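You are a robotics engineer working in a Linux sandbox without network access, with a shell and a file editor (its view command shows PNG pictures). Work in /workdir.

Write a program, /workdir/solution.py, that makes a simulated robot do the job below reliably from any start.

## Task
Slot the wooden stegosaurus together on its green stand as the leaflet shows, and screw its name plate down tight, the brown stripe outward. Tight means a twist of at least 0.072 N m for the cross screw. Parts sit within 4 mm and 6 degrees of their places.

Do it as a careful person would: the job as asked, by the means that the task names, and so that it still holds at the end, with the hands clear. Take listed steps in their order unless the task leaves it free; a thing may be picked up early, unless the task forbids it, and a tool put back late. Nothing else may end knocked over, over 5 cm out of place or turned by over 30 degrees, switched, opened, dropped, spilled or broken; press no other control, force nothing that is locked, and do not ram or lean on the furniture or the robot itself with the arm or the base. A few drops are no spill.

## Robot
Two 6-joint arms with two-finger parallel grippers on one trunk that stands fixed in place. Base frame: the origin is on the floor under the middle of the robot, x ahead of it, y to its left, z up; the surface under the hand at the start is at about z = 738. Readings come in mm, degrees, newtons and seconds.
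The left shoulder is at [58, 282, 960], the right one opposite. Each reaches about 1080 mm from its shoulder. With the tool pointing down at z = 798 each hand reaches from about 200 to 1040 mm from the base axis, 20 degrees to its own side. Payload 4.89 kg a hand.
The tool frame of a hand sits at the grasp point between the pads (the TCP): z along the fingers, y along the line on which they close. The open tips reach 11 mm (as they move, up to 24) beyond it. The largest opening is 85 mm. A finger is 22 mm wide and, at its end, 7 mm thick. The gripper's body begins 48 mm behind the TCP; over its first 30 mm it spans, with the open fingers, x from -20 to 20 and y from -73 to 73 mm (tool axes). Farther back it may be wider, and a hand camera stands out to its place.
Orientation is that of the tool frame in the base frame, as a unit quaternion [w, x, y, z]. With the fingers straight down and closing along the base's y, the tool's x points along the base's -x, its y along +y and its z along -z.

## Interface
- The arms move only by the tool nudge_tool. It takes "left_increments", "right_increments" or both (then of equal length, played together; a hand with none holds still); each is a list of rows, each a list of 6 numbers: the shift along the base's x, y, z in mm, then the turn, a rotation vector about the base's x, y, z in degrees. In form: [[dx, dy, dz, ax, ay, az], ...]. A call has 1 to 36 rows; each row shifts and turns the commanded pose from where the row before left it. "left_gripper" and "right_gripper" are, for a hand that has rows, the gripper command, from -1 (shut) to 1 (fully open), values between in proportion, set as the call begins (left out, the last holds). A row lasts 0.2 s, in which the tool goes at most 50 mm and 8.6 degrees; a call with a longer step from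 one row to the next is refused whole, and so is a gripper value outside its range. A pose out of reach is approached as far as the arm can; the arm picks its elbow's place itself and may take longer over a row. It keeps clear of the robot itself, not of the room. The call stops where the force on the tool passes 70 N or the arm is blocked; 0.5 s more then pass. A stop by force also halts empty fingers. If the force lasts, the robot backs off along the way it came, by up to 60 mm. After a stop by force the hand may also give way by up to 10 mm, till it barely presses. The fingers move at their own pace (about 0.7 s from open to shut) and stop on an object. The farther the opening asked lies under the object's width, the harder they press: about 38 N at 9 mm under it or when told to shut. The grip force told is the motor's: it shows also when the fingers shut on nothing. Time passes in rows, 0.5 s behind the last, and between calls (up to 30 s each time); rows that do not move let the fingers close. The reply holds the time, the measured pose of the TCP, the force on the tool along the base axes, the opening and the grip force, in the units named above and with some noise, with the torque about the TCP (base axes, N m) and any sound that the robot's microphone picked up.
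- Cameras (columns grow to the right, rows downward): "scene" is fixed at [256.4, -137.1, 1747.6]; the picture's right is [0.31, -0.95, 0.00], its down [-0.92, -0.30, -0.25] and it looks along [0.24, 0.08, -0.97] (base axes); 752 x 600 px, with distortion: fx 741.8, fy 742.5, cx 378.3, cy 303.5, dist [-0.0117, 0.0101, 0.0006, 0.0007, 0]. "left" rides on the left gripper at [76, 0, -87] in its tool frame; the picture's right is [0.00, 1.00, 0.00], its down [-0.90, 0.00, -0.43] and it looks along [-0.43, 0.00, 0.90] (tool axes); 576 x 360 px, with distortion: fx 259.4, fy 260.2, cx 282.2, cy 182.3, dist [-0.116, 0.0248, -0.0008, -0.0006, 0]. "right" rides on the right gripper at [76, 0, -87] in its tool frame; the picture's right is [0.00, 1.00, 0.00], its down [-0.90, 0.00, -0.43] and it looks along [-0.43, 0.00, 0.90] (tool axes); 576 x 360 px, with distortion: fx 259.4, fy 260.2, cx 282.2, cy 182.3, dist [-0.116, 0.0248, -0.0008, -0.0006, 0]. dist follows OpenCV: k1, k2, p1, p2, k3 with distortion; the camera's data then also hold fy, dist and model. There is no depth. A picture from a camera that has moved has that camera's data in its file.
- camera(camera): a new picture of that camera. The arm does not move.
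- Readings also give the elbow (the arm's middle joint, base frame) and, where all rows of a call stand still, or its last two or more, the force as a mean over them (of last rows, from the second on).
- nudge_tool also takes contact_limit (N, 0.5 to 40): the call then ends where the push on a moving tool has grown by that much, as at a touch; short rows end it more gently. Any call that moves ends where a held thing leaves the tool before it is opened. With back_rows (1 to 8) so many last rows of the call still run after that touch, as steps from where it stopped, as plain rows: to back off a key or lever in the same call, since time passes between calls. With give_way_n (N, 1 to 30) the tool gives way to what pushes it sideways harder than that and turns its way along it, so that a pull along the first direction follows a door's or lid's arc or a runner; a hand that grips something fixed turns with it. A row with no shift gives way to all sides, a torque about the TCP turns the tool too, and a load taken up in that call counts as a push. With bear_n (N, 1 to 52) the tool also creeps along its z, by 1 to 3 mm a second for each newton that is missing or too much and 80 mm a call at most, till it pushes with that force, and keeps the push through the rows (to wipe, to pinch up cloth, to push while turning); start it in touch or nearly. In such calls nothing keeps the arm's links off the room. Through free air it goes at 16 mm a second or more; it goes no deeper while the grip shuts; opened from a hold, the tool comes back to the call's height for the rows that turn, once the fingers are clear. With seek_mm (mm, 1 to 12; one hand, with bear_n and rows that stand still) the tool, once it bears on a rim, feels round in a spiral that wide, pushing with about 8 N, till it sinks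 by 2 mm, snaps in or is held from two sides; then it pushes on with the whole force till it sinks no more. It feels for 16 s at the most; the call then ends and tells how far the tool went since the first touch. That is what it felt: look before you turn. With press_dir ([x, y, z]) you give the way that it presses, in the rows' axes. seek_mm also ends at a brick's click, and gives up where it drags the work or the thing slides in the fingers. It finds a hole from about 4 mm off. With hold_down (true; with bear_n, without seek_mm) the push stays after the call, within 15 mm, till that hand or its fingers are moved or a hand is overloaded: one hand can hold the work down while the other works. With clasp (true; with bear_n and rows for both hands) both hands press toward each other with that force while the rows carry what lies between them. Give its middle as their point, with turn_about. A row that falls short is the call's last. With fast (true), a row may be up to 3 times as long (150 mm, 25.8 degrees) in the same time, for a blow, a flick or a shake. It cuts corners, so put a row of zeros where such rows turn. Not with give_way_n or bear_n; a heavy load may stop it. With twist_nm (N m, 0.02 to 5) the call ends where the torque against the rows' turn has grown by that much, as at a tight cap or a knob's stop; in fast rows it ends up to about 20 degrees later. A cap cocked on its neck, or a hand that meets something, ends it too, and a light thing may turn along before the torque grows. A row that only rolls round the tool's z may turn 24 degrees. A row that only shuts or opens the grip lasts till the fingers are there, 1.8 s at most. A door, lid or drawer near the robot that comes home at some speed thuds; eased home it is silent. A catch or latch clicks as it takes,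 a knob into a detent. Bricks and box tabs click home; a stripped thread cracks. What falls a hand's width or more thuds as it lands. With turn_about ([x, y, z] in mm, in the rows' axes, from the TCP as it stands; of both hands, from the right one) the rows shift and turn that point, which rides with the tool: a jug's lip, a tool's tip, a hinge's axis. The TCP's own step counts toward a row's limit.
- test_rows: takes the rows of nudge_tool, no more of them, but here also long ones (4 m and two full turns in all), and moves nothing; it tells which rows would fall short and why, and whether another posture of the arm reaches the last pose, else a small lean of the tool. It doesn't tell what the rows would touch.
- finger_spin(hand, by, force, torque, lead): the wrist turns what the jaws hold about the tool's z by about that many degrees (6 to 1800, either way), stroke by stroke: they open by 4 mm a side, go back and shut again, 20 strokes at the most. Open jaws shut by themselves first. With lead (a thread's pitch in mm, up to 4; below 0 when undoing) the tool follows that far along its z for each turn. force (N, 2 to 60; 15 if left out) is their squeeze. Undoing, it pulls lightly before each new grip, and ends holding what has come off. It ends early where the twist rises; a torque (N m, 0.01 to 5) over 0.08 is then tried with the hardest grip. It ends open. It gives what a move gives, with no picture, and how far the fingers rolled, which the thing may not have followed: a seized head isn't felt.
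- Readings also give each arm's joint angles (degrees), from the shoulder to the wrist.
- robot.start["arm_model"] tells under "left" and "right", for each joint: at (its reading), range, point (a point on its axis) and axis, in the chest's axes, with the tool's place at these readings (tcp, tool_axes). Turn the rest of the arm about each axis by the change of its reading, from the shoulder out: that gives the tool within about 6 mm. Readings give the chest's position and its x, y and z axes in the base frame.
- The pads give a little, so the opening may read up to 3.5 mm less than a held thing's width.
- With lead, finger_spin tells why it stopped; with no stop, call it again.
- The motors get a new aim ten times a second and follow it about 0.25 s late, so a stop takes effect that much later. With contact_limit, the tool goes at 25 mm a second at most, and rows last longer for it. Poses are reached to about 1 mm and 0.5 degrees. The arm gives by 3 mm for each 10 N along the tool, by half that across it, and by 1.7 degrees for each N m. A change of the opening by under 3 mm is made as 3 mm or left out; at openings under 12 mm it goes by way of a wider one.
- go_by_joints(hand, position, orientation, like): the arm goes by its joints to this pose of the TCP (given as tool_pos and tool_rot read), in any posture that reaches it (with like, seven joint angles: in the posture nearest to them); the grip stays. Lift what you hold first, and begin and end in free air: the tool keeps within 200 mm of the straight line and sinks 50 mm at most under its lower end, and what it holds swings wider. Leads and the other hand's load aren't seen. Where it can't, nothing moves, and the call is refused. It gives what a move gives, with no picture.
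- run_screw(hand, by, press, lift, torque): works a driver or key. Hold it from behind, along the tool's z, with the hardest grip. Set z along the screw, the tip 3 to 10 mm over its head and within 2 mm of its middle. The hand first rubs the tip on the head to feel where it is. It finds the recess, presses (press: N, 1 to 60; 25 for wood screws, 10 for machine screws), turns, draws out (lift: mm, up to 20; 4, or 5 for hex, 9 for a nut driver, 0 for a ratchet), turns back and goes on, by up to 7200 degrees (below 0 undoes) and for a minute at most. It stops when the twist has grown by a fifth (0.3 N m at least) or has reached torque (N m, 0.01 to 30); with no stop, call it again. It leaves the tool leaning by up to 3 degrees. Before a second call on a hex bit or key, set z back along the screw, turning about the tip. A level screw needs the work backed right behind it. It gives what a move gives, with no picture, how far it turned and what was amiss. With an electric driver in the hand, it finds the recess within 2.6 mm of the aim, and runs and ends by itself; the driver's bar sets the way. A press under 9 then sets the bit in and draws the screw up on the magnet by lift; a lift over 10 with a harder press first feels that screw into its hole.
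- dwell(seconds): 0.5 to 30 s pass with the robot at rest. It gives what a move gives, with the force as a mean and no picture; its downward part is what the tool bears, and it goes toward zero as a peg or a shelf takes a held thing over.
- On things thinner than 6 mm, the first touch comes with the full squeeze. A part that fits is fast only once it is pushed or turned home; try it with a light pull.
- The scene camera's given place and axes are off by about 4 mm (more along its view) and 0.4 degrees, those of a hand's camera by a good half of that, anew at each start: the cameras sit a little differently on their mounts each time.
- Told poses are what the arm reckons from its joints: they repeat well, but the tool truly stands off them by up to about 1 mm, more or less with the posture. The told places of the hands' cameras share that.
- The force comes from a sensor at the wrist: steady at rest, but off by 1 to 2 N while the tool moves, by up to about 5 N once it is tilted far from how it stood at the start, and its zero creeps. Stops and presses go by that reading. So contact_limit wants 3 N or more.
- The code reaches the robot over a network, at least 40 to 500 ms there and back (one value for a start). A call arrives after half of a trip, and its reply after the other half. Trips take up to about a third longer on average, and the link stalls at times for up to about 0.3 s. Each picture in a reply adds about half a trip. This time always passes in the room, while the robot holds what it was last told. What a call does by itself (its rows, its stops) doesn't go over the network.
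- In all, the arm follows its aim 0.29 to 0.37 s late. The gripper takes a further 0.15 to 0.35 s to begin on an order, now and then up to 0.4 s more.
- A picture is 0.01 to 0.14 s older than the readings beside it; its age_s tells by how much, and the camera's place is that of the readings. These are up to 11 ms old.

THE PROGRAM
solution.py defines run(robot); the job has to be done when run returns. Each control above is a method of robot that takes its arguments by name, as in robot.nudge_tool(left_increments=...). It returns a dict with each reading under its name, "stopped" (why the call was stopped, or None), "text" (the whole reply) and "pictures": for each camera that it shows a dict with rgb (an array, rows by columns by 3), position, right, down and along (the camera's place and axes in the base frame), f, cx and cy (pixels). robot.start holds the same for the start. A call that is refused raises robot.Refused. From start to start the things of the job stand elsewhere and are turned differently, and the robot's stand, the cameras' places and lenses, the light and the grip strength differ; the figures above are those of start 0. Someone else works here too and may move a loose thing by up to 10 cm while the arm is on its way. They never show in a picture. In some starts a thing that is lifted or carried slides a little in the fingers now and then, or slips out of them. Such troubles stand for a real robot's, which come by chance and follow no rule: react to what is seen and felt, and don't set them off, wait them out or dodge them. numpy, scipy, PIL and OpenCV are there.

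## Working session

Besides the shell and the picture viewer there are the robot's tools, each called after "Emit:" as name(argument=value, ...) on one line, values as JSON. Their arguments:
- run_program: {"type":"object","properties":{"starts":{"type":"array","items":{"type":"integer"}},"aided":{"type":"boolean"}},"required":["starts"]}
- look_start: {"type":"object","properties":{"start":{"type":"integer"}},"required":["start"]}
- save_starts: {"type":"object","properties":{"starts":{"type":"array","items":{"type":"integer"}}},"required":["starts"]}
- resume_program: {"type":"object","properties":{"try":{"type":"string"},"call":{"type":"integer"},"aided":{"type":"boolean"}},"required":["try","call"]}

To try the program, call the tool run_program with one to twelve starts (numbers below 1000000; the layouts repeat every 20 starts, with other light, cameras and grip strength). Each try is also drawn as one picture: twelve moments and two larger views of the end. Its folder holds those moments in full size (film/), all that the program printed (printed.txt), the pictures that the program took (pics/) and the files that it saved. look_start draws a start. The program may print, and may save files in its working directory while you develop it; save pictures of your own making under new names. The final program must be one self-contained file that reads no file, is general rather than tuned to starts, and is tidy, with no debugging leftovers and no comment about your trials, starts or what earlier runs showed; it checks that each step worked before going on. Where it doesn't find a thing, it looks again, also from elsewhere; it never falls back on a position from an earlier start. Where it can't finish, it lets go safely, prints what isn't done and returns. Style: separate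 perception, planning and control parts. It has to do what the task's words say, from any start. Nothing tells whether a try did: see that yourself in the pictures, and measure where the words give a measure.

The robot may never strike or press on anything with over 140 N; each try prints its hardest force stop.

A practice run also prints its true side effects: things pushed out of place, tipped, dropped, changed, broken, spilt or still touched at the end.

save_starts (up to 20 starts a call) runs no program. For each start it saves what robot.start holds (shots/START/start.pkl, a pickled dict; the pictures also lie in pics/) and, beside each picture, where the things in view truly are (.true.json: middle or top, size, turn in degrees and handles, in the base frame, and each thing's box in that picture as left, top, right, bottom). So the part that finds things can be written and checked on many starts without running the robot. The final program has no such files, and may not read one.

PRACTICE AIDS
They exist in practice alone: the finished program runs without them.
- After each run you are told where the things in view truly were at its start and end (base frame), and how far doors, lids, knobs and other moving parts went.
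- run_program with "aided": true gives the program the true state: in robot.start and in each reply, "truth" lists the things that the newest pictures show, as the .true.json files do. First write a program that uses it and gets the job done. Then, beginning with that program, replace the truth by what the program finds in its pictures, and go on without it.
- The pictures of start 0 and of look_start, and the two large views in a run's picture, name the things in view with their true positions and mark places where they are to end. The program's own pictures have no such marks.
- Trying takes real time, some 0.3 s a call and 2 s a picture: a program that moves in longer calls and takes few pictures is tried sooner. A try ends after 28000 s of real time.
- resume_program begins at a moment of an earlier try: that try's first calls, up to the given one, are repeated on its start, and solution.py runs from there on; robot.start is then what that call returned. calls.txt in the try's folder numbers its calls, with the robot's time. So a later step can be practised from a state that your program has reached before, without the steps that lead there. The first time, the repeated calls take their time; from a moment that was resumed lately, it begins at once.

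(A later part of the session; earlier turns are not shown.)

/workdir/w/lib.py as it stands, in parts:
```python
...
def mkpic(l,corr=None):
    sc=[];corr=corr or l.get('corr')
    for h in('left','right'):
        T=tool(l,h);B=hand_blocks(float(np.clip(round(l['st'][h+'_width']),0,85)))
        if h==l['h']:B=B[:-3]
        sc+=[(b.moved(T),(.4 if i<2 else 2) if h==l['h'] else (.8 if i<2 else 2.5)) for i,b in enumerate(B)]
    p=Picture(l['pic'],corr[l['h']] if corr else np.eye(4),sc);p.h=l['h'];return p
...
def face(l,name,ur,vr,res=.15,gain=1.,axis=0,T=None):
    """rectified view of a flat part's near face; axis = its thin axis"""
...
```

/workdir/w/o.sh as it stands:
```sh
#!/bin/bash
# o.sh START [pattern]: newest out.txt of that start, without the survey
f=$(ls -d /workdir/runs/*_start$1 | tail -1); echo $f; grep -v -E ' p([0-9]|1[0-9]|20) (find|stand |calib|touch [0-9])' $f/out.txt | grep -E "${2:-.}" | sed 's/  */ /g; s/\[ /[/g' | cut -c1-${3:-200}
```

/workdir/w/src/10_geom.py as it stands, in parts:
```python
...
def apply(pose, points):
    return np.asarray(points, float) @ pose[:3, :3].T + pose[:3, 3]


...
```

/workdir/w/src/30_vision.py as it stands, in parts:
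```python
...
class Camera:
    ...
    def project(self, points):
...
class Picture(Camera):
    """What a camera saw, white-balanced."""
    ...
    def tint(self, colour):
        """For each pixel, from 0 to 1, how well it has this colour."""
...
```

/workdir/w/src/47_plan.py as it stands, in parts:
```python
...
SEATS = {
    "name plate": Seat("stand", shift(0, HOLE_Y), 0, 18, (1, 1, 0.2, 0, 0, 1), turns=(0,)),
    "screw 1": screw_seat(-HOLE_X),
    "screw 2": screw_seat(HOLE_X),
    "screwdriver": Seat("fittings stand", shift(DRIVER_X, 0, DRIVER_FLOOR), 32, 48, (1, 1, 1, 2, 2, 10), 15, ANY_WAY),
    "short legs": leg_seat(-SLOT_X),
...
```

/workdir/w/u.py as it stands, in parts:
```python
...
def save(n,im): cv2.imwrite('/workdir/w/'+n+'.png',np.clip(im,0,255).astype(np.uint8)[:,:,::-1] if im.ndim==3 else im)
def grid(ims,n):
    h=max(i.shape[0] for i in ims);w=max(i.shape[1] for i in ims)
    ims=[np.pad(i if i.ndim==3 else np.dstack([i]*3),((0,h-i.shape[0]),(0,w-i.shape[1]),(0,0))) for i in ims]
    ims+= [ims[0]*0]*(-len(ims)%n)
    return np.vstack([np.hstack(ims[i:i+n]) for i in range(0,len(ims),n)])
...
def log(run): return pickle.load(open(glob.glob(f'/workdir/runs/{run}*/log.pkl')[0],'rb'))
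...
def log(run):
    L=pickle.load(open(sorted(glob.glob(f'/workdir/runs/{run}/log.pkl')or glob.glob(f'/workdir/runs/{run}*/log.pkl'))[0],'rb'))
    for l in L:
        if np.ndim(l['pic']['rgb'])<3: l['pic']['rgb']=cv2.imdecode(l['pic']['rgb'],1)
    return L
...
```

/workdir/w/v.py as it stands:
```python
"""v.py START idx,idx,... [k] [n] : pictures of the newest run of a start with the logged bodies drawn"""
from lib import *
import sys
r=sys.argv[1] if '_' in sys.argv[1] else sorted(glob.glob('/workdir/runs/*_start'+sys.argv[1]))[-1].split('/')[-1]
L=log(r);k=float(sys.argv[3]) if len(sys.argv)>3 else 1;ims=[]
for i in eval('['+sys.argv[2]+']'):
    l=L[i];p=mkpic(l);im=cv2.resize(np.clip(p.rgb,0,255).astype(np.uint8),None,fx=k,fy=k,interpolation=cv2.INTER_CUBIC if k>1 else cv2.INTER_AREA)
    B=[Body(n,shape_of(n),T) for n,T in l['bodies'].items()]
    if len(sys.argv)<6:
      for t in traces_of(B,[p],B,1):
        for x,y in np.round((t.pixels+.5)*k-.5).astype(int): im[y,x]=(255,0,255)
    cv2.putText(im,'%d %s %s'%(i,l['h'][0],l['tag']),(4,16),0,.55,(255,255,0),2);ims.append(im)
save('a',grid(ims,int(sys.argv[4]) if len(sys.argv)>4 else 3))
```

View /workdir/w/a.png

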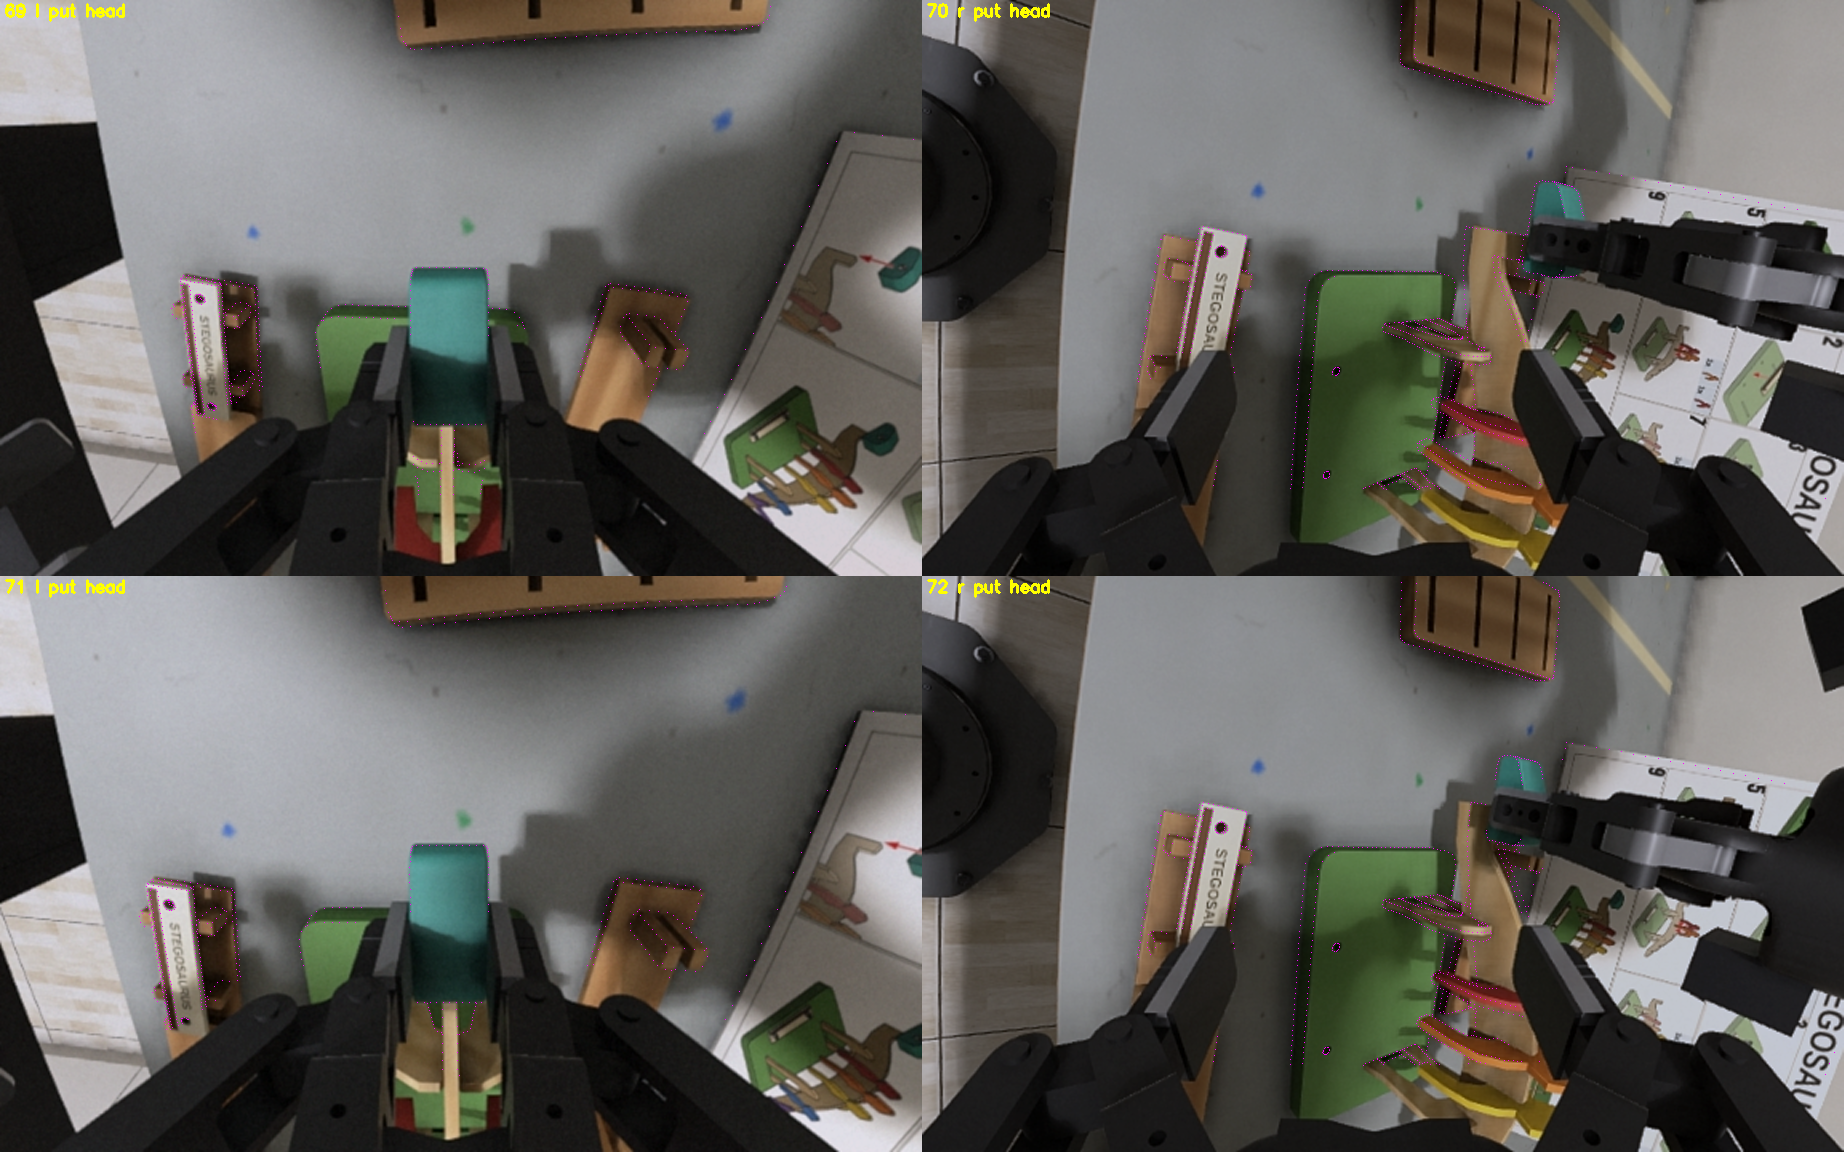

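```bash
cd /workdir/w && ./o.sh 6 . 170 | awk '/plan blue/,/plan head/' | grep -v '^.*> ' | cut -c1-170 | head -60; ls /workdir/runs/028_start6 /workdir/runs/028_start6/film
```

```text
 521.6 c134 p42 plan blue rib right [0.00 0.00 73.42 | 180.00 0.00 -90.00] 1.00
 532.4 c137 p43 hover blue rib 0.81 [414.87 202.16 744.17 | -0.01 -0.03 12.40] [-1.01 0.29 0.02 | -0.01 -0.03 0.74]
 532.4 c137 p43 TRUTH blue rib [415 202 777] y12 t0 rel[-277. 2. 20.]
 539.3 c140 p43 grasp blue rib 4.90 5.00 [-0.1 0.2 0.4]
 553.2 c146 p45 sighted blue rib [-0.22 -0.11 0.25 | 0.17 0.07 -0.18] [0.72 0.67 0.79 0.69 0.56 0.52] [-2.37 19.03 32.37 | 1.34 0.07 0.29]
 553.2 c146 p45 TRUTH blue rib [469 -165 895] y-84 t1 rel[93. 17. 138.]
 559.5 c147 p45 hover [0.68 1.12 19.48 | 0.24 -0.32 -0.14] [-0.3 -0.4 2.7]
 559.5 c149 p47 sighted blue rib [0.34 -0.08 0.33 | -0.02 -0.25 0.04] [0.72 0.66 0.78 0.67 0.53 0.55] [-2.43 18.82 32.58 | 0.53 0.24 0.42]
 559.5 c149 p47 TRUTH blue rib [471 -166 858] y-84 t1 rel[95. 19. 101.]
 567.1 c151 p47 tap [0.04 -0.05 3.21 | -0.10 0.07 0.27] [0.1 0.3 2.8]
 570.2 c152 p47 pressed [0.63 0.28 -0.60 | -0.11 -0.04 0.27] [0.4 -0.2 1.5]
 570.2 c154 p49 sighted blue rib [-0.20 -0.59 0.67 | -0.33 0.15 -0.07] [0.78 0.61 0.8 0.64 0.47 0.53] [-2.99 18.63 34.10 | 0.20 1.65 0.41]
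 570.2 c154 p49 TRUTH blue rib [471 -166 838] y-84 t0 rel[95. 19. 81.]
 570.2 c154 p49 home [0.76 -0.26 0.85 | -0.08 -1.32 0.07] [0.4 -0.2 1.5]
 574.9 c158 p51 seated blue rib 0.68 [0.01 -0.07 0.59 | 0.01 -1.10 -0.14]
 574.9 c158 p51 TRUTH blue rib [471 -166 838] y-84 t1 rel[95. 19. 81.]
 574.9 c158 p51 plan tail spikes right [0.00 -19.00 54.42 | 180.00 0.00 90.00] 0.83
 584.7 c161 p52 hover tail spikes 0.72 [418.77 -331.61 744.23 | -0.01 -0.08 5.81] [0.90 0.52 -0.02 | -0.01 -0.08 -0.68]
 584.7 c161 p52 TRUTH ike piece [418 -332 769] y6 t0 rel[254. -51. 12.]
 591.5 c164 p52 grasp tail spikes 4.90 5.00 [-0.7 0.2 0.1]
 606.1 c170 p54 sighted tail spikes [0.01 -0.85 0.95 | -0.38 0.08 -0.12] [0.51 0.63 0.76 0.49 0.56 0.36] [-2.90 18.90 34.28 | 0.39 1.70 0.30]
 606.1 c170 p54 TRUTH ike piece [475 -200 871] y96 t2 rel[129. 20. 114.]
 610.7 c171 p54 hover [-1.59 -0.33 20.30 | -0.05 -0.11 0.26] [-0.4 -0.3 -1. ]
 610.7 c173 p56 sighted tail spikes [0.15 -0.37 -0.44 | -0.92 -0.09 -0.05] [0.66 0.55 0.73 0.5 0.56 0.38] [-2.91 18.95 34.53 | 0.51 1.55 0.24]
 610.7 c173 p56 TRUTH ike piece [474 -200 853] y96 t2 rel[129. 19. 96.]
 616.8 c175 p56 tap [-1.09 0.17 14.05 | -0.03 -0.01 0.33] [-0.6 -0.8 0.4]
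 621.8 c177 p56 tap [-0.49 0.66 11.53 | 0.54 0.08 -0.13] [-0.3 -0.5 0.6]
 625.6 c179 p56 tap [-0.24 -0.10 11.77 | 0.08 0.10 -0.13] [-0.5 0.3 0.1]
 629.4 c181 p56 tap [-0.07 0.59 11.67 | 0.08 0.10 -0.13] [-0.7 0.6 0.3]
 633.5 c183 p56 tap [-1.29 -0.39 11.09 | 0.08 0.10 -0.13] [-0.7 0.2 -0.2]
 637.5 c185 p56 tap [0.80 -0.61 11.14 | 0.08 0.10 -0.13] [-0.7 -0.5 0.5]
 640.8 c187 p56 hover [-0.29 0.39 18.14 | -0.04 0.11 -0.24] [-0.6 0.7 -1. ]
 640.8 c189 p58 sighted tail spikes [-0.07 0.16 -0.17 | 0.29 -0.11 0.22] [0.72 0.58 0.69 0.52 0.52 0.33] [-2.05 19.50 36.45 | 0.06 0.96 0.74]
 640.8 c189 p58 TRUTH ike piece [474 -199 851] y96 t2 rel[129. 19. 94.]
 647.2 c191 p58 tap [-0.34 0.39 8.30 | -0.04 0.01 0.33] [-0.9 0.1 0.5]
 651.2 c193 p58 tap [-0.34 1.29 8.10 | -0.04 0.01 0.33] [-0.5 0.1 0.3]
 655.1 c195 p58 tap [-0.83 -1.24 8.16 | 0.06 -0.10 -0.25] [-0.2 0.7 0.4]
 658.9 c197 p58 tap [0.66 -0.01 8.13 | 0.07 0.00 0.21] [-0.1 -0.2 0.4]
 662.8 c199 p58 tap [-1.28 0.11 7.92 | -0.05 -0.10 -0.25] [-0.4 0.4 0.2]
 666.7 c201 p58 tap [0.59 -1.01 8.03 | 0.07 0.12 -0.25] [-0.2 -0.3 0.6]
 670.1 c203 p58 hover [-0.28 -0.88 17.97 | -0.16 -0.10 0.21] [-0.2 1.2 -1.2]
 670.1 c205 p60 sighted tail spikes [0.12 0.08 -0.00 | 0.10 -0.03 -0.10] [0.7 0.56 0.67 0.53 0.52 0.3 ] [-0.80 19.42 37.44 | -0.09 0.29 1.12]
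 670.1 c205 p60 TRUTH ike piece [476 -197 854] y96 t1 rel[128. 20. 97.]
 677.0 c207 p60 tap [-0.53 -0.00 7.02 | -0.02 -0.05 -0.00] [-0.5 -0.3 0.6]
 681.0 c209 p60 tap [0.14 1.33 6.85 | 0.09 -0.05 -0.00] [-0.4 0.4 0.6]
 684.9 c211 p60 tap [-1.31 -0.70 7.02 | -0.03 -0.16 -0.00] [-0.7 0.5 -0.7]
 689.0 c213 p60 tap [1.21 -0.62 6.91 | -0.02 -0.05 -0.00] [-1.3 -0.6 0.5]
 692.9 c215 p60 tap [-0.98 1.15 6.77 | -0.14 -0.04 -0.00] [0.3 0.4 -0.7]
 696.8 c217 p60 tap [-0.09 -1.37 7.12 | -0.02 -0.05 -0.00] [-0.7 0. 0.5]
 700.5 c219 p60 hover [0.17 -0.41 18.24 | 0.33 0.05 -0.12] [-0.5 0. -1.8]
 700.5 c221 p62 sighted tail spikes [0.17 -0.31 -0.16 | -0.04 -0.01 -0.16] [0.7 0.58 0.66 0.58 0.49 0.34] [-0.10 19.30 37.73 | -0.29 -0.43 1.83]
 700.5 c221 p62 TRUTH ike piece [479 -196 857] y97 t2 rel[128. 23. 100.]
 707.5 c223 p62 tap [-0.44 0.31 7.22 | 0.27 -0.01 0.29] [-0.8 -0.2 0.2]
 711.6 c225 p62 tap [0.72 0.64 6.63 | 0.27 -0.01 0.29] [-0.6 -0.4 0.7]
 716.1 c227 p62 tap [-1.62 0.07 4.92 | 0.28 0.11 -0.16] [-0.7 -1. 2.7]
 718.6 c228 p62 pressed [-2.22 -0.26 2.17 | 0.15 -0.11 -0.16] [-0.1 0.7 -0.7]
 721.1 c229 p62 pressed [-2.06 0.42 1.96 | 1.25 0.85 -0.15] [-0.2 -0.1 0.6]
 723.4 c230 p62 pressed [-2.01 0.20 0.29 | 0.51 0.09 -0.05] [-0.4 1.2 0.7]
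 723.4 c232 p64 sighted tail spikes [-0.03 -0.16 0.11 | 0.18 -0.11 0.19] [0.49 0.57 0.67 0.47 0.21 0.12] [-1.55 19.69 37.26 | 1.05 -0.23 1.48]
 723.4 c232 p64 TRUTH ike piece [480 -197 842] y100 t4 rel[131. 21. 85.]
/workdir/runs/028_start6:
calls.log
calls.txt
film
film.png
log.pkl
out.txt
pics
printed.txt
solution.py
start.pkl

/workdir/runs/028_start6/film:
00_253s.png
01_282s.png
02_315s.png
03_353s.png
04_393s.png
05_437s.png
06_514s.png
07_573s.png
08_639s.png
09_713s.png
10_792s.png
11_867s.png
```

```bash
cd /workdir/w && cat > t9.py <<'E'
from lib import *
L=log('028_start6')
ims=[]
for i in (55,57,61,65):
    l=L[i];print(i,l['h'],l['tag'])
    T=l['bodies']['stand']@SEATS['backbone'].pose
    ims.append(face(l,'backbone',(20,175),(0,110),.2,1.2,axis=1,T=T))
save('a',grid(ims,2))
E
python t9.py
```

```text
55 left put tail spikes
57 left put tail spikes
61 left put tail spikes
65 left put tail spikes
```

View /workdir/w/a.png

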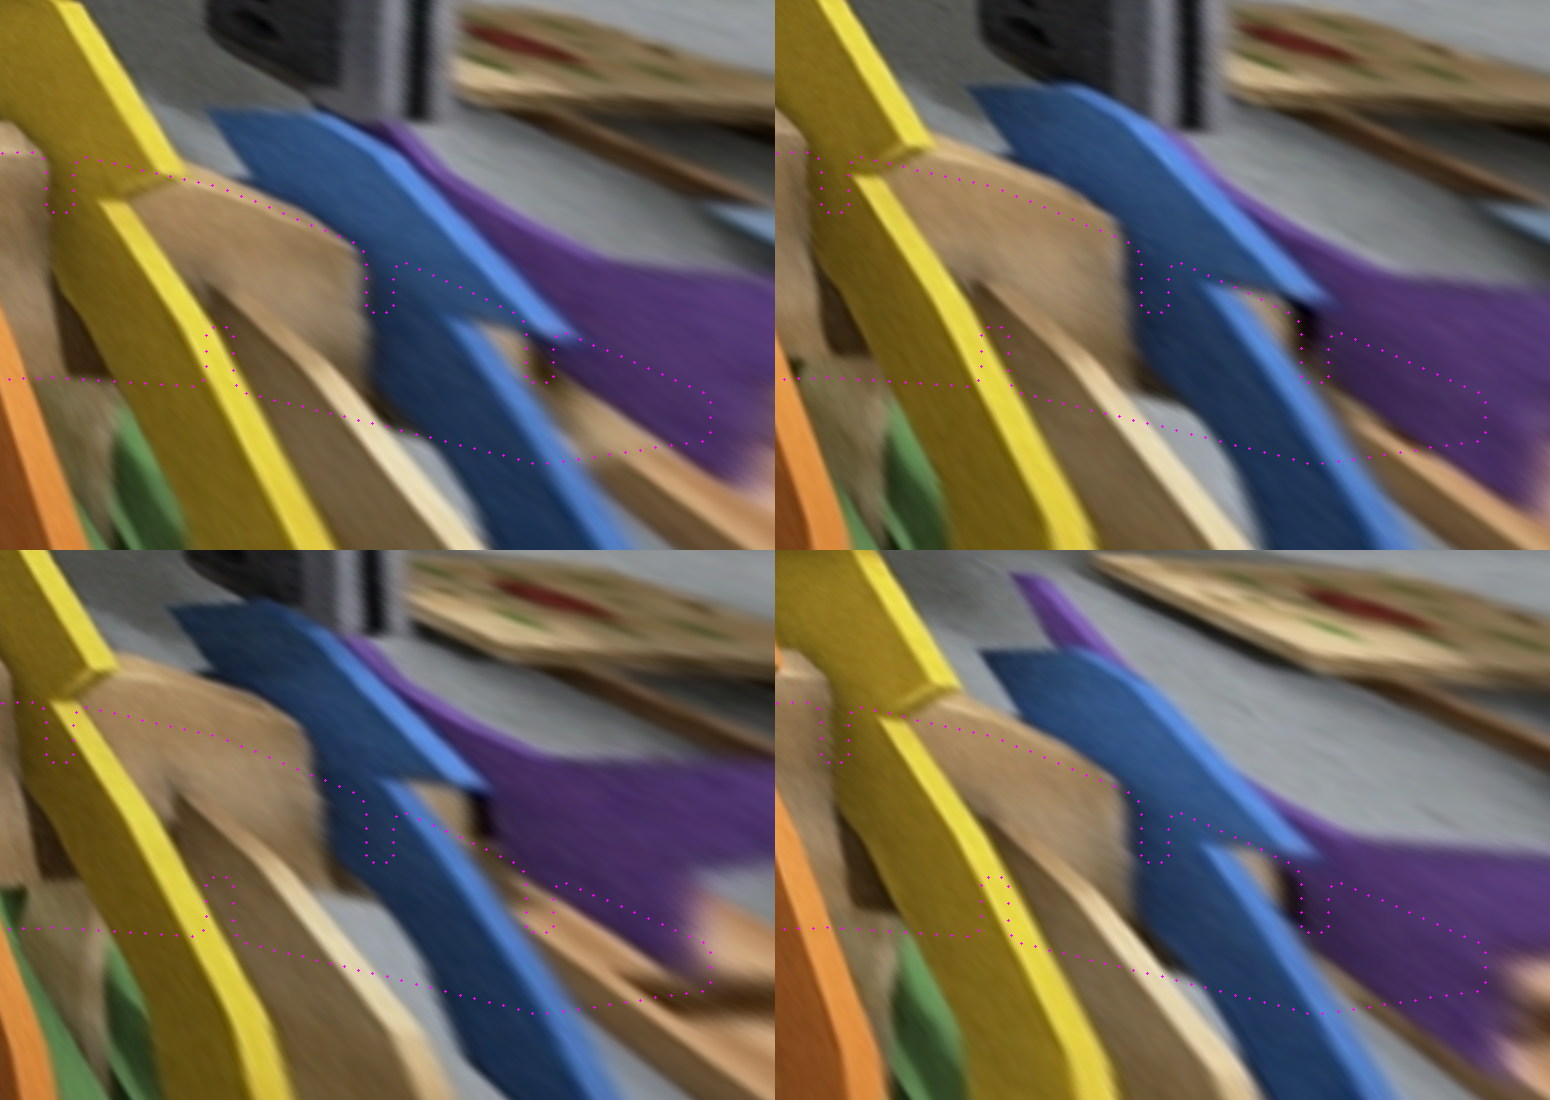

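```bash
cd /workdir/w && python - <<'E'
from lib import *
L=log('028_start6')
for i in (44,48,52,56,60,64,68,72,92):
    print(i,[(t['name'][-9:],t['centre'],t['yaw'],t['tilt']) for l in L[i:i+2] for t in l['truth'] if any(k in t['name'] for k in('dinosaur b','dinosaur st'))][:2])
E
python v.py 6 "54,55,62,63" 1.5 2
```

```text
44 [('aur stand', [442.0, -74.0, 749.0], -84.0, 0), (' backbone', [462.0, -83.0, 829.0], -84.0, 1)]
48 [('aur stand', [442.0, -74.0, 749.0], -84.0, 0), (' backbone', [462.0, -84.0, 830.0], -84.0, 2)]
52 [('aur stand', [442.0, -74.0, 749.0], -84.0, 0), (' backbone', [462.0, -84.0, 830.0], -84.0, 2)]
56 [('aur stand', [442.0, -73.0, 749.0], -84.0, 0), (' backbone', [463.0, -82.0, 833.0], -84.0, 0)]
60 [('aur stand', [443.0, -71.0, 749.0], -84.0, 0), (' backbone', [465.0, -80.0, 833.0], -83.0, 3)]
64 [('aur stand', [443.0, -70.0, 749.0], -83.0, 0), (' backbone', [464.0, -81.0, 833.0], -82.0, 5)]
68 [('aur stand', [443.0, -70.0, 749.0], -83.0, 0), (' backbone', [464.0, -81.0, 833.0], -82.0, 5)]
72 [('aur stand', [444.0, -70.0, 749.0], -84.0, 0), (' backbone', [463.0, -79.0, 830.0], -83.0, 1)]
92 [('aur stand', [444.0, -70.0, 749.0], -83.0, 0), (' backbone', [463.0, -80.0, 830.0], -83.0, 1)]
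```

View /workdir/w/a.png

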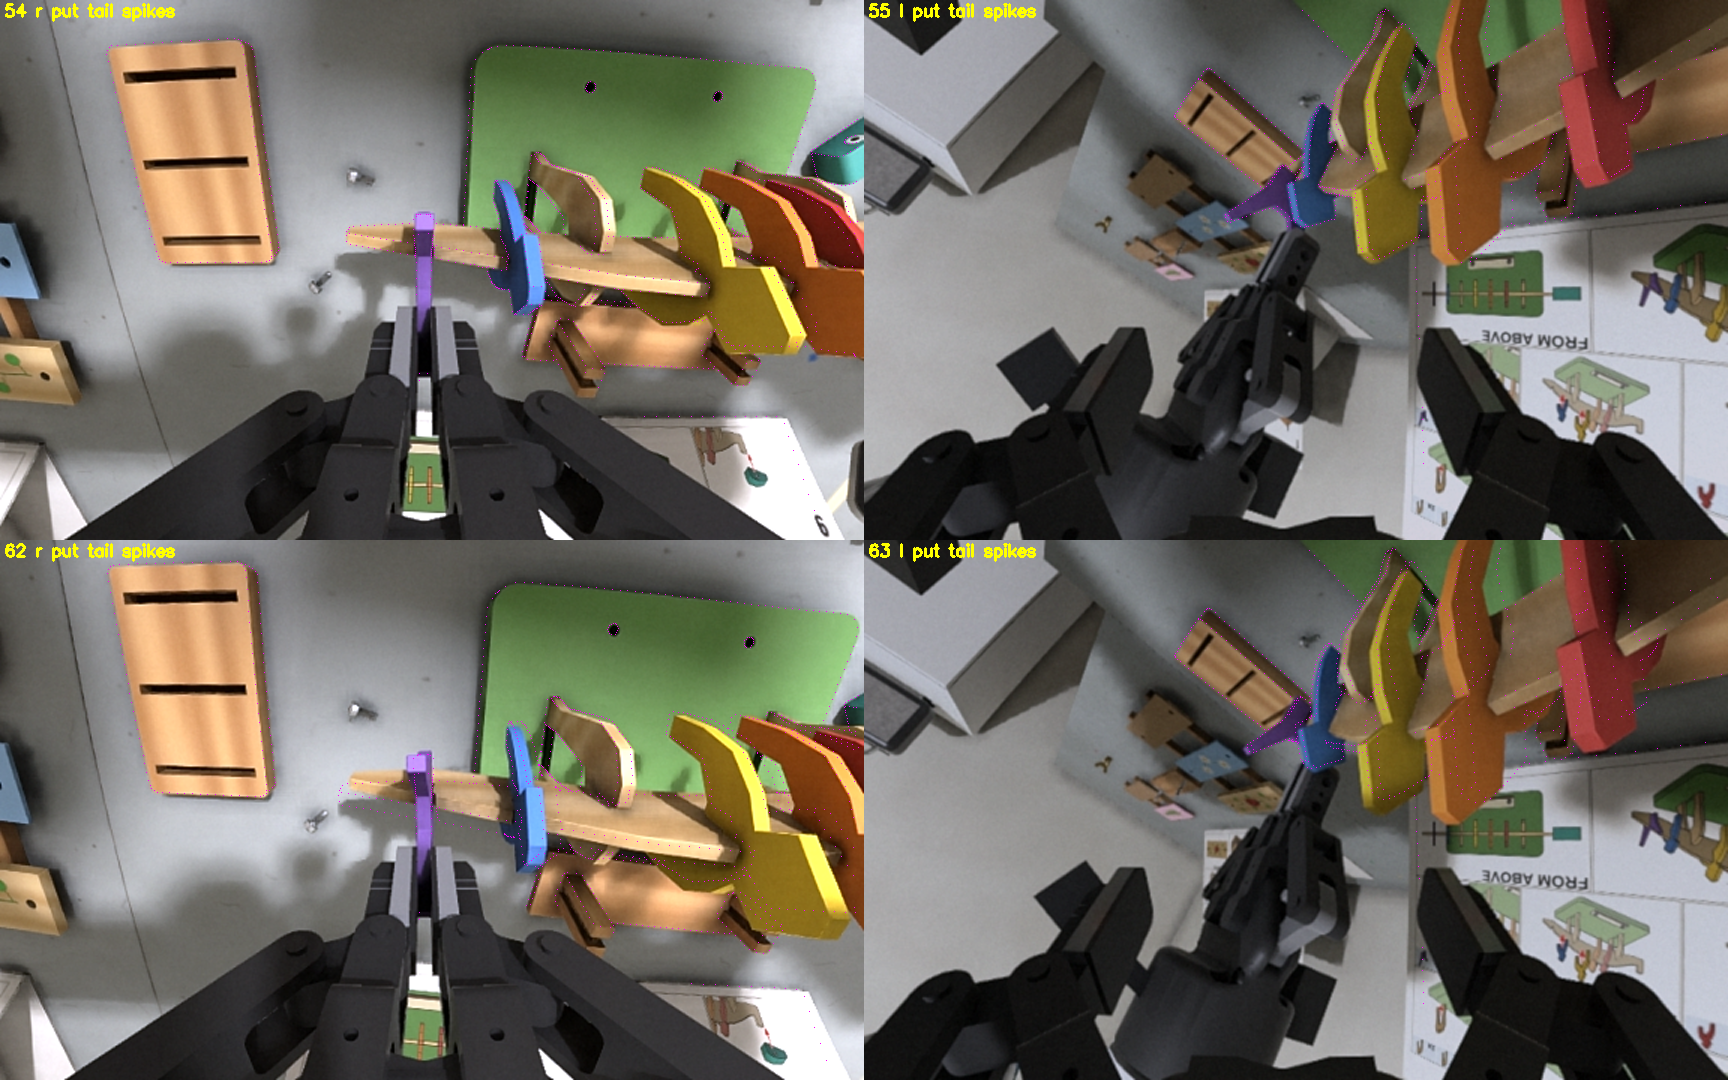

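```bash
cd /workdir/w && cat > t9.py <<'E'
from lib import *
L=log('028_start6')
ims=[]
for i in (52,54,64):
    l=L[i];p=mkpic(l);c=p.project(apply(l['bodies']['backbone'],(128,0,45))).astype(int)
    ims.append(cv2.resize(np.clip(p.rgb,0,255).astype(np.uint8)[max(c[1]-45,0):c[1]+45,c[0]-50:c[0]+50],None,fx=5,fy=5,interpolation=cv2.INTER_CUBIC))
M=log('006');print([(i,l['tag'],l['h']) for i,l in enumerate(M) if 'tail' in l['tag']])
M7=log('007');print([(i,l['tag'],l['h']) for i,l in enumerate(M7)])
for l in [l for l in M if 'tail' in l['tag']][-3:]:
    im=np.array(l['pic']['rgb']);m=Picture(l['pic']).tint('purple');ys,xs=np.nonzero(m>.7);c=int(np.median(xs)),int(np.median(ys))
    ims.append(cv2.resize(im[max(c[1]-90,0):c[1]+90,max(c[0]-100,0):c[0]+100],None,fx=2.5,fy=2.5,interpolation=cv2.INTER_CUBIC))
save('a',grid(ims,3))
E
python t9.py
```

```text
[(28, 'tail', 'right'), (29, 'tail', 'right'), (30, 'tail', 'left'), (31, 'tail', 'left')]
[(0, 'bone', 'right'), (1, 'bone', 'right'), (2, 'rest', 'left'), (3, 'rest', 'left'), (4, 'bone', 'left'), (5, 'bone', 'left'), (6, 'bone', 'left'), (7, 'bone', 'left'), (8, 'head', 'left'), (9, 'head', 'left'), (10, 'head', 'left'), (11, 'head', 'left'), (12, 'head', 'left'), (13, 'head', 'right'), (14, 'head', 'right'), (15, 'driver', 'right'), (16, 'driver', 'right'), (17, 'driver', 'left'), (18, 'driver', 'left'), (19, 'driver', 'left'), (20, 'screw', 'right'), (21, 'screw', 'right'), (22, 'screw', 'right'), (23, 'screw', 'right'), (24, 'screw', 'right'), (25, 'screw', 'right'), (26, 'screw', 'right'), (27, 'screw', 'left'), (28, 'screw', 'left'), (29, 'screw', 'left'), (30, 'screw', 'right'), (31, 'screw', 'left'), (32, 'screw', 'right'), (33, 'screw', 'left'), (34, 'screw', 'right'), (35, 'screw', 'left'), (36, 'screw', 'right'),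 (37, 'screw', 'scene')]
```

View /workdir/w/a.png

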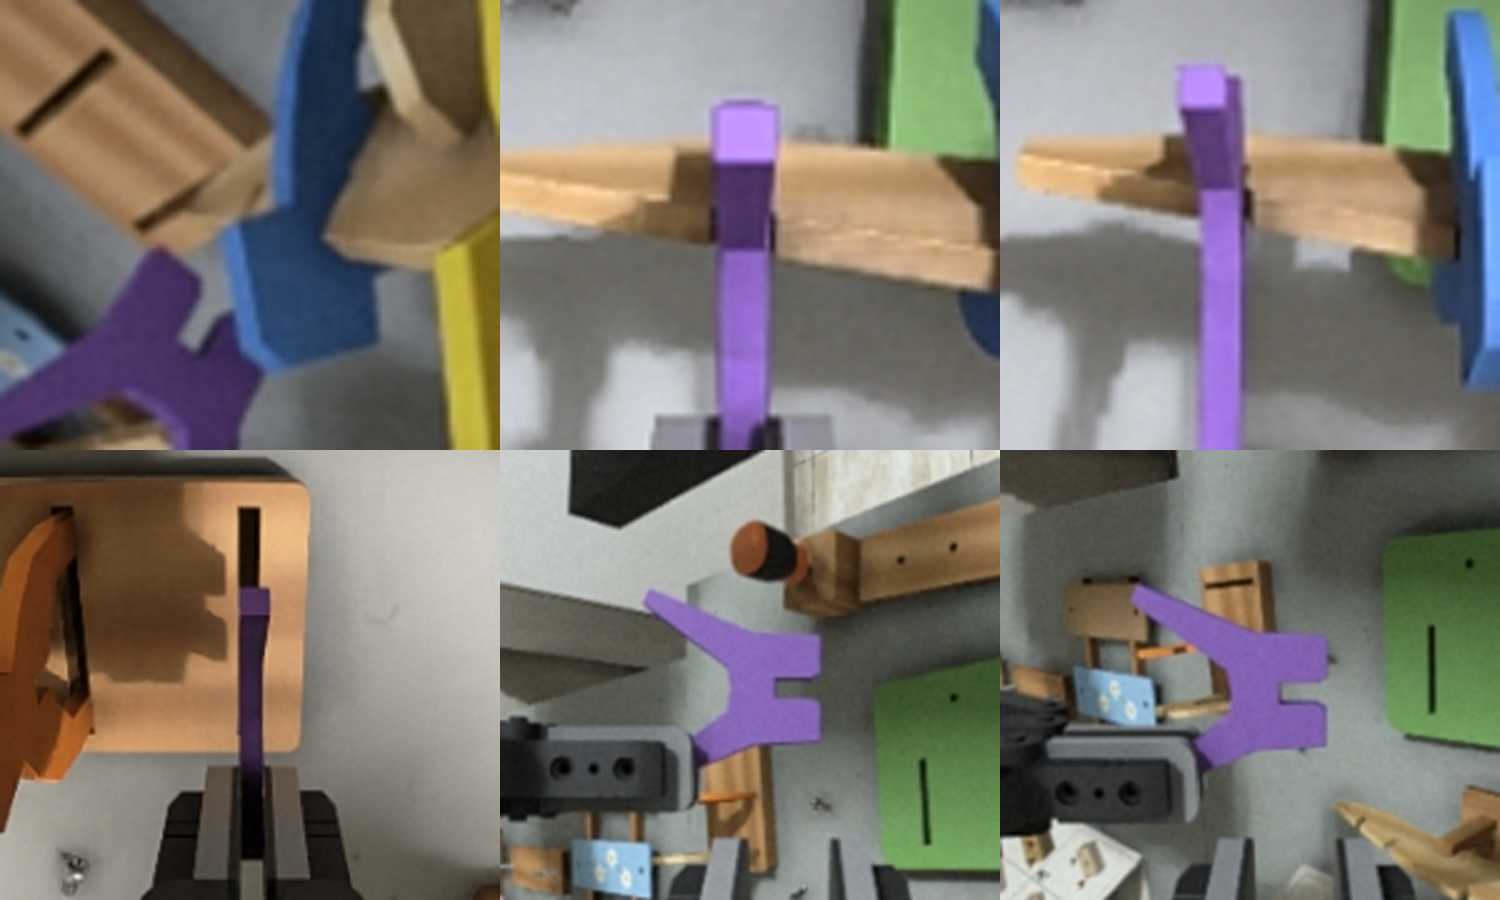

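```bash
cd /workdir/runs && grep -h -E "run_screw|finger_spin" 009_start6/out.txt 010_start6/out.txt 011_start6/out.txt | cut -c1-620 | head -12; grep -n -A42 "^def run" 011_start6/solution.py | head -60
```

```text
finger_spin {'by': 360, 'force': 15, 'lead': 0.8, 'torque': 0.03} 254.1 [392.2 -37.8 788.8] [-0.004 -0.004 -1.   ] yaw 180 14.4 [-0.01, 0.02, 0.01] {'stopped': None, 't': 254.1, 'fingers rolled': 360.0, 'strokes': 3}
finger_spin {'by': 720, 'force': 15, 'lead': 0.8, 'torque': 0.03} 306.0 [392.1 -38.5 787.6] [-0.012  0.006 -1.   ] yaw -180 14.4 [0.03, 0.02, -0.01] {'stopped': None, 't': 306.0, 'fingers rolled': 720.0, 'strokes': 5}
run_screw {'by': 1800, 'press': 10, 'lift': 4, 'torque': 0.12} 401.1 [392.3 -39.1 852.5] [ 0.     0.034 -0.999] yaw -110 34.4 [0.0, -0.05, -0.03] {'stopped': None, 't': 401.1, 'turned': 391.0}
run_screw {'by': 1800, 'press': 10, 'lift': 4, 'torque': 0.12} 449.3 [390.5 -42.  845.8] [-0.025  0.014 -1.   ] yaw -50 34.4 [0.09, -0.04, -0.02] {'stopped': 'the twist has grown', 't': 449.3, 'turned': 722.0}
199:def run(robot):
200-    import contextlib
201-    with open('out.txt','w') as f, contextlib.redirect_stdout(f):
202-        try: go(robot)
203-        finally: pickle.dump(LOG,open('log.pkl','wb'))
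204-def go(robot):
205-    L=A(robot,'left');R=A(robot,'right')
206-    home={L:pointing_down([450,330,1030]),R:pointing_down([450,-380,1030])}
207-    L.move(raised(L.aim,150),grip=85);L.move(home[L])
208-    G=pointing_down([300.5,-216.7,829],-22)
209-    R.move(G@shift(z=-120),G@shift(z=-50),grip=56);R.move(G,step=8,contact_limit=5);R.grip(0);R.tr('stubby');R.move(raised(G,120))
210-    H=pointing_down([393,-38,767+85+5],0)
211-    R.move(raised(H,80),H,still=1);R.tr('stubby')
212-    L.look(L.view([393,-38,790],-90,35,280))
213-    for i in range(4):
214-        d=R.call('run_screw',by=1800,press=10,lift=4,torque=.12);L.tr('cross','plate','dinosaur stand','stubby');print(d['right_joint angles'],d['right_contact_force'])
215-        print(d['text'][-600:])
216-        if d['stopped']: break
```

```bash
cd /workdir/w && ls; ls ../shots | wc -l; sed -n 1,60p t8.py | cut -c1-200; grep -l "Carry(" *.py
```

```text
a.png
all.txt
b.png
base.py
build.sh
c14.pkl
c6.pkl
dev.py
exp_base.py
lib.py
m14.pkl
mk.sh
o.sh
opt.py
sc0.png
sc1.png
sc2.png
sc3.png
sc4.png
screws.pkl
src
t1.py
t10.py
t11.py
t12.py
t13.py
t14.py
t15.py
t16.py
t17.py
t18.py
t19.py
t2.py
t20.py
t21.py
t22.py
t3.py
t4.py
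t5.out
t5.py
t6.py
t7.py
t8.py
t9.py
tr.py
u.py
v.py
x_arm.py
x_build.py
x_ins.py
x_probe.py
x_screws.py
x_survey.py
20
from lib import *
import time,sys
C=pickle.load(open('c14.pkl','rb'))
for r in S14[int(sys.argv[1])::2]:
    L=log(r);B=true_bodies(L);P=[mkpic(l,C[r]) for l in L];t=time.time();w=World([]);w.table=B['stand'].pose[2,3]-16;w.bodies['stand']=B['stand']
    ch=Chart(P,B['stand'].middle,480);o=r[-2:]
    for n in Lookout.STOCK:
        b=find(n,ch,w)
        if not b: o+=' NO '+n;continue
        w.bodies[n]=b
        if n not in B: continue
        d,a=gap(b.pose,B[n].pose)
        if 'rib' in n or 'legs' in n or 'rack' in n or 'tail' in n or 'driver' in n: a=min(a,180-a)
        if d>3+5*(n=='leaflet') or a>3 and n!='screwdriver': o+=' %s !%d,%d'%(n,d,a)
    print(o,'%.0fs'%(time.time()-t),flush=True)
```

```bash
cd /workdir/runs && cat 010_start6/out.txt | cut -c1-330 | grep -v -E "^(left|right|chest)_?" | tail -22; echo ----; grep -v -E "^(left|right|chest)_?" 011_start6/out.txt | cut -c1-400 | head -24; grep -n -B14 -A4 "finger_spin" 009_start6/solution.py | cut -c1-220 | tail -32
```

```text
[40.3, 25.3, 0.0, 111.0, 135.5, 89.8, -139.6]
  TR [('stubby ', [302.0, -213.0, 793.0], 68.0, 84)]
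  TR [('stubby ', [392.0, -39.0, 824.0], -109.0, 90)]
----
  TR [('stubby ', [302.0, -213.0, 793.0], 69.0, 83)]
  TR [('stubby ', [393.0, -34.0, 821.0], 93.0, 83)]
run_screw {'by': 1800, 'press': 10, 'lift': 4, 'torque': 0.12} 401.1 [392.3 -39.1 852.5] [ 0.     0.034 -0.999] yaw -110 34.4 [0.0, -0.05, -0.03] {'stopped': None, 't': 401.1, 'turned': 391.0}
  TR [('dinosau', [438.0, -74.0, 749.0], -86.0, 0), ('name pl', [395.0, -77.0, 759.0], -86.0, 0), ('cross s', [392.0, -39.0, 758.0], 180.0, 0), ('cross s', [537.0, -257.0, 744.0], 137.0, 77), ('stubby ', [395.0, -39.0, 817.0], 1.0, 83)]
[32.7, 14.4, 0.0, 121.0, 136.4, 88.3, 142.6] [-0.4, -0.2, -1.0]
, 0.8, -0.1]
turned: 391.0
run_screw {'by': 1800, 'press': 10, 'lift': 4, 'torque': 0.12} 449.3 [390.5 -42.  845.8] [-0.025  0.014 -1.   ] yaw -50 34.4 [0.09, -0.04, -0.02] {'stopped': 'the twist has grown', 't': 449.3, 'turned': 722.0}
  TR [('dinosau', [436.0, -75.0, 749.0], -85.0, 0), ('name pl', [393.0, -78.0, 759.0], -85.0, 0), ('cross s', [390.0, -41.0, 757.0], -119.0, 0), ('cross s', [537.0, -257.0, 744.0], 137.0, 77), ('stubby ', [392.0, -39.0, 810.0], 65.0, 83)]
[32.6, 15.3, 0.0, 120.4, 134.9, 88.6, 82.1] [0.4, -0.2, 0.2]
0.12, -0.1]
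turned: 722.0
stopped: the twist has grown
203-        finally: pickle.dump(LOG,open('log.pkl','wb'))
204-def go(robot):
205-    L=A(robot,'left');R=A(robot,'right')
206-    home={L:pointing_down([450,330,1030]),R:pointing_down([450,-380,1030])}
207-    L.move(L.aim@shift(z=-80),home[L])
208-    ST=shift(439,-73,757)@turn(z=-85.6)
209-    G=pointing_down([306,-10,765+24.2-3.2],89)
210-    R.move(raised(G,170),raised(G,40),grip=36);R.shot();R.move(G,step=8,contact_limit=5);R.grip(0);R.shot();R.move(raised(G,60))
211-    P=pointing_down(apply(ST,[0,-43,4+24.2-3.2]),94.4)
212-    R.move(raised(P,60),raised(P,5),still=1);R.shot();R.move(raised(P,-2),step=1,contact_limit=4);R.grip(36);R.move(raised(P,40));R.tr('plate','stand');R.move(raised(P,160),home[R],grip=85)
213-    H=pointing_down(apply(ST,[-38,-43,4+24.4+12.5]),0)
214-    L.move(raised(H,150),raised(H,5),still=1);L.tr('cross')
215-    R.look(R.view(apply(ST,[-38,-43,10]),90,35,190))
216-    L.move(raised(H,1));L.move(still=5,bear_n=5,seek_mm=2.5);R.tr('cross','plate','dinosaur stand');L.shot()
217:    L.call('finger_spin',by=360,force=15,lead=.8,torque=.03);R.tr('cross','plate');L.shot()
218:    L.call('finger_spin',by=720,force=15,lead=.8,torque=.03);R.tr('cross','plate');L.shot()
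219-    L.move(raised(L.aim,30));R.tr('cross');L.shot()
```

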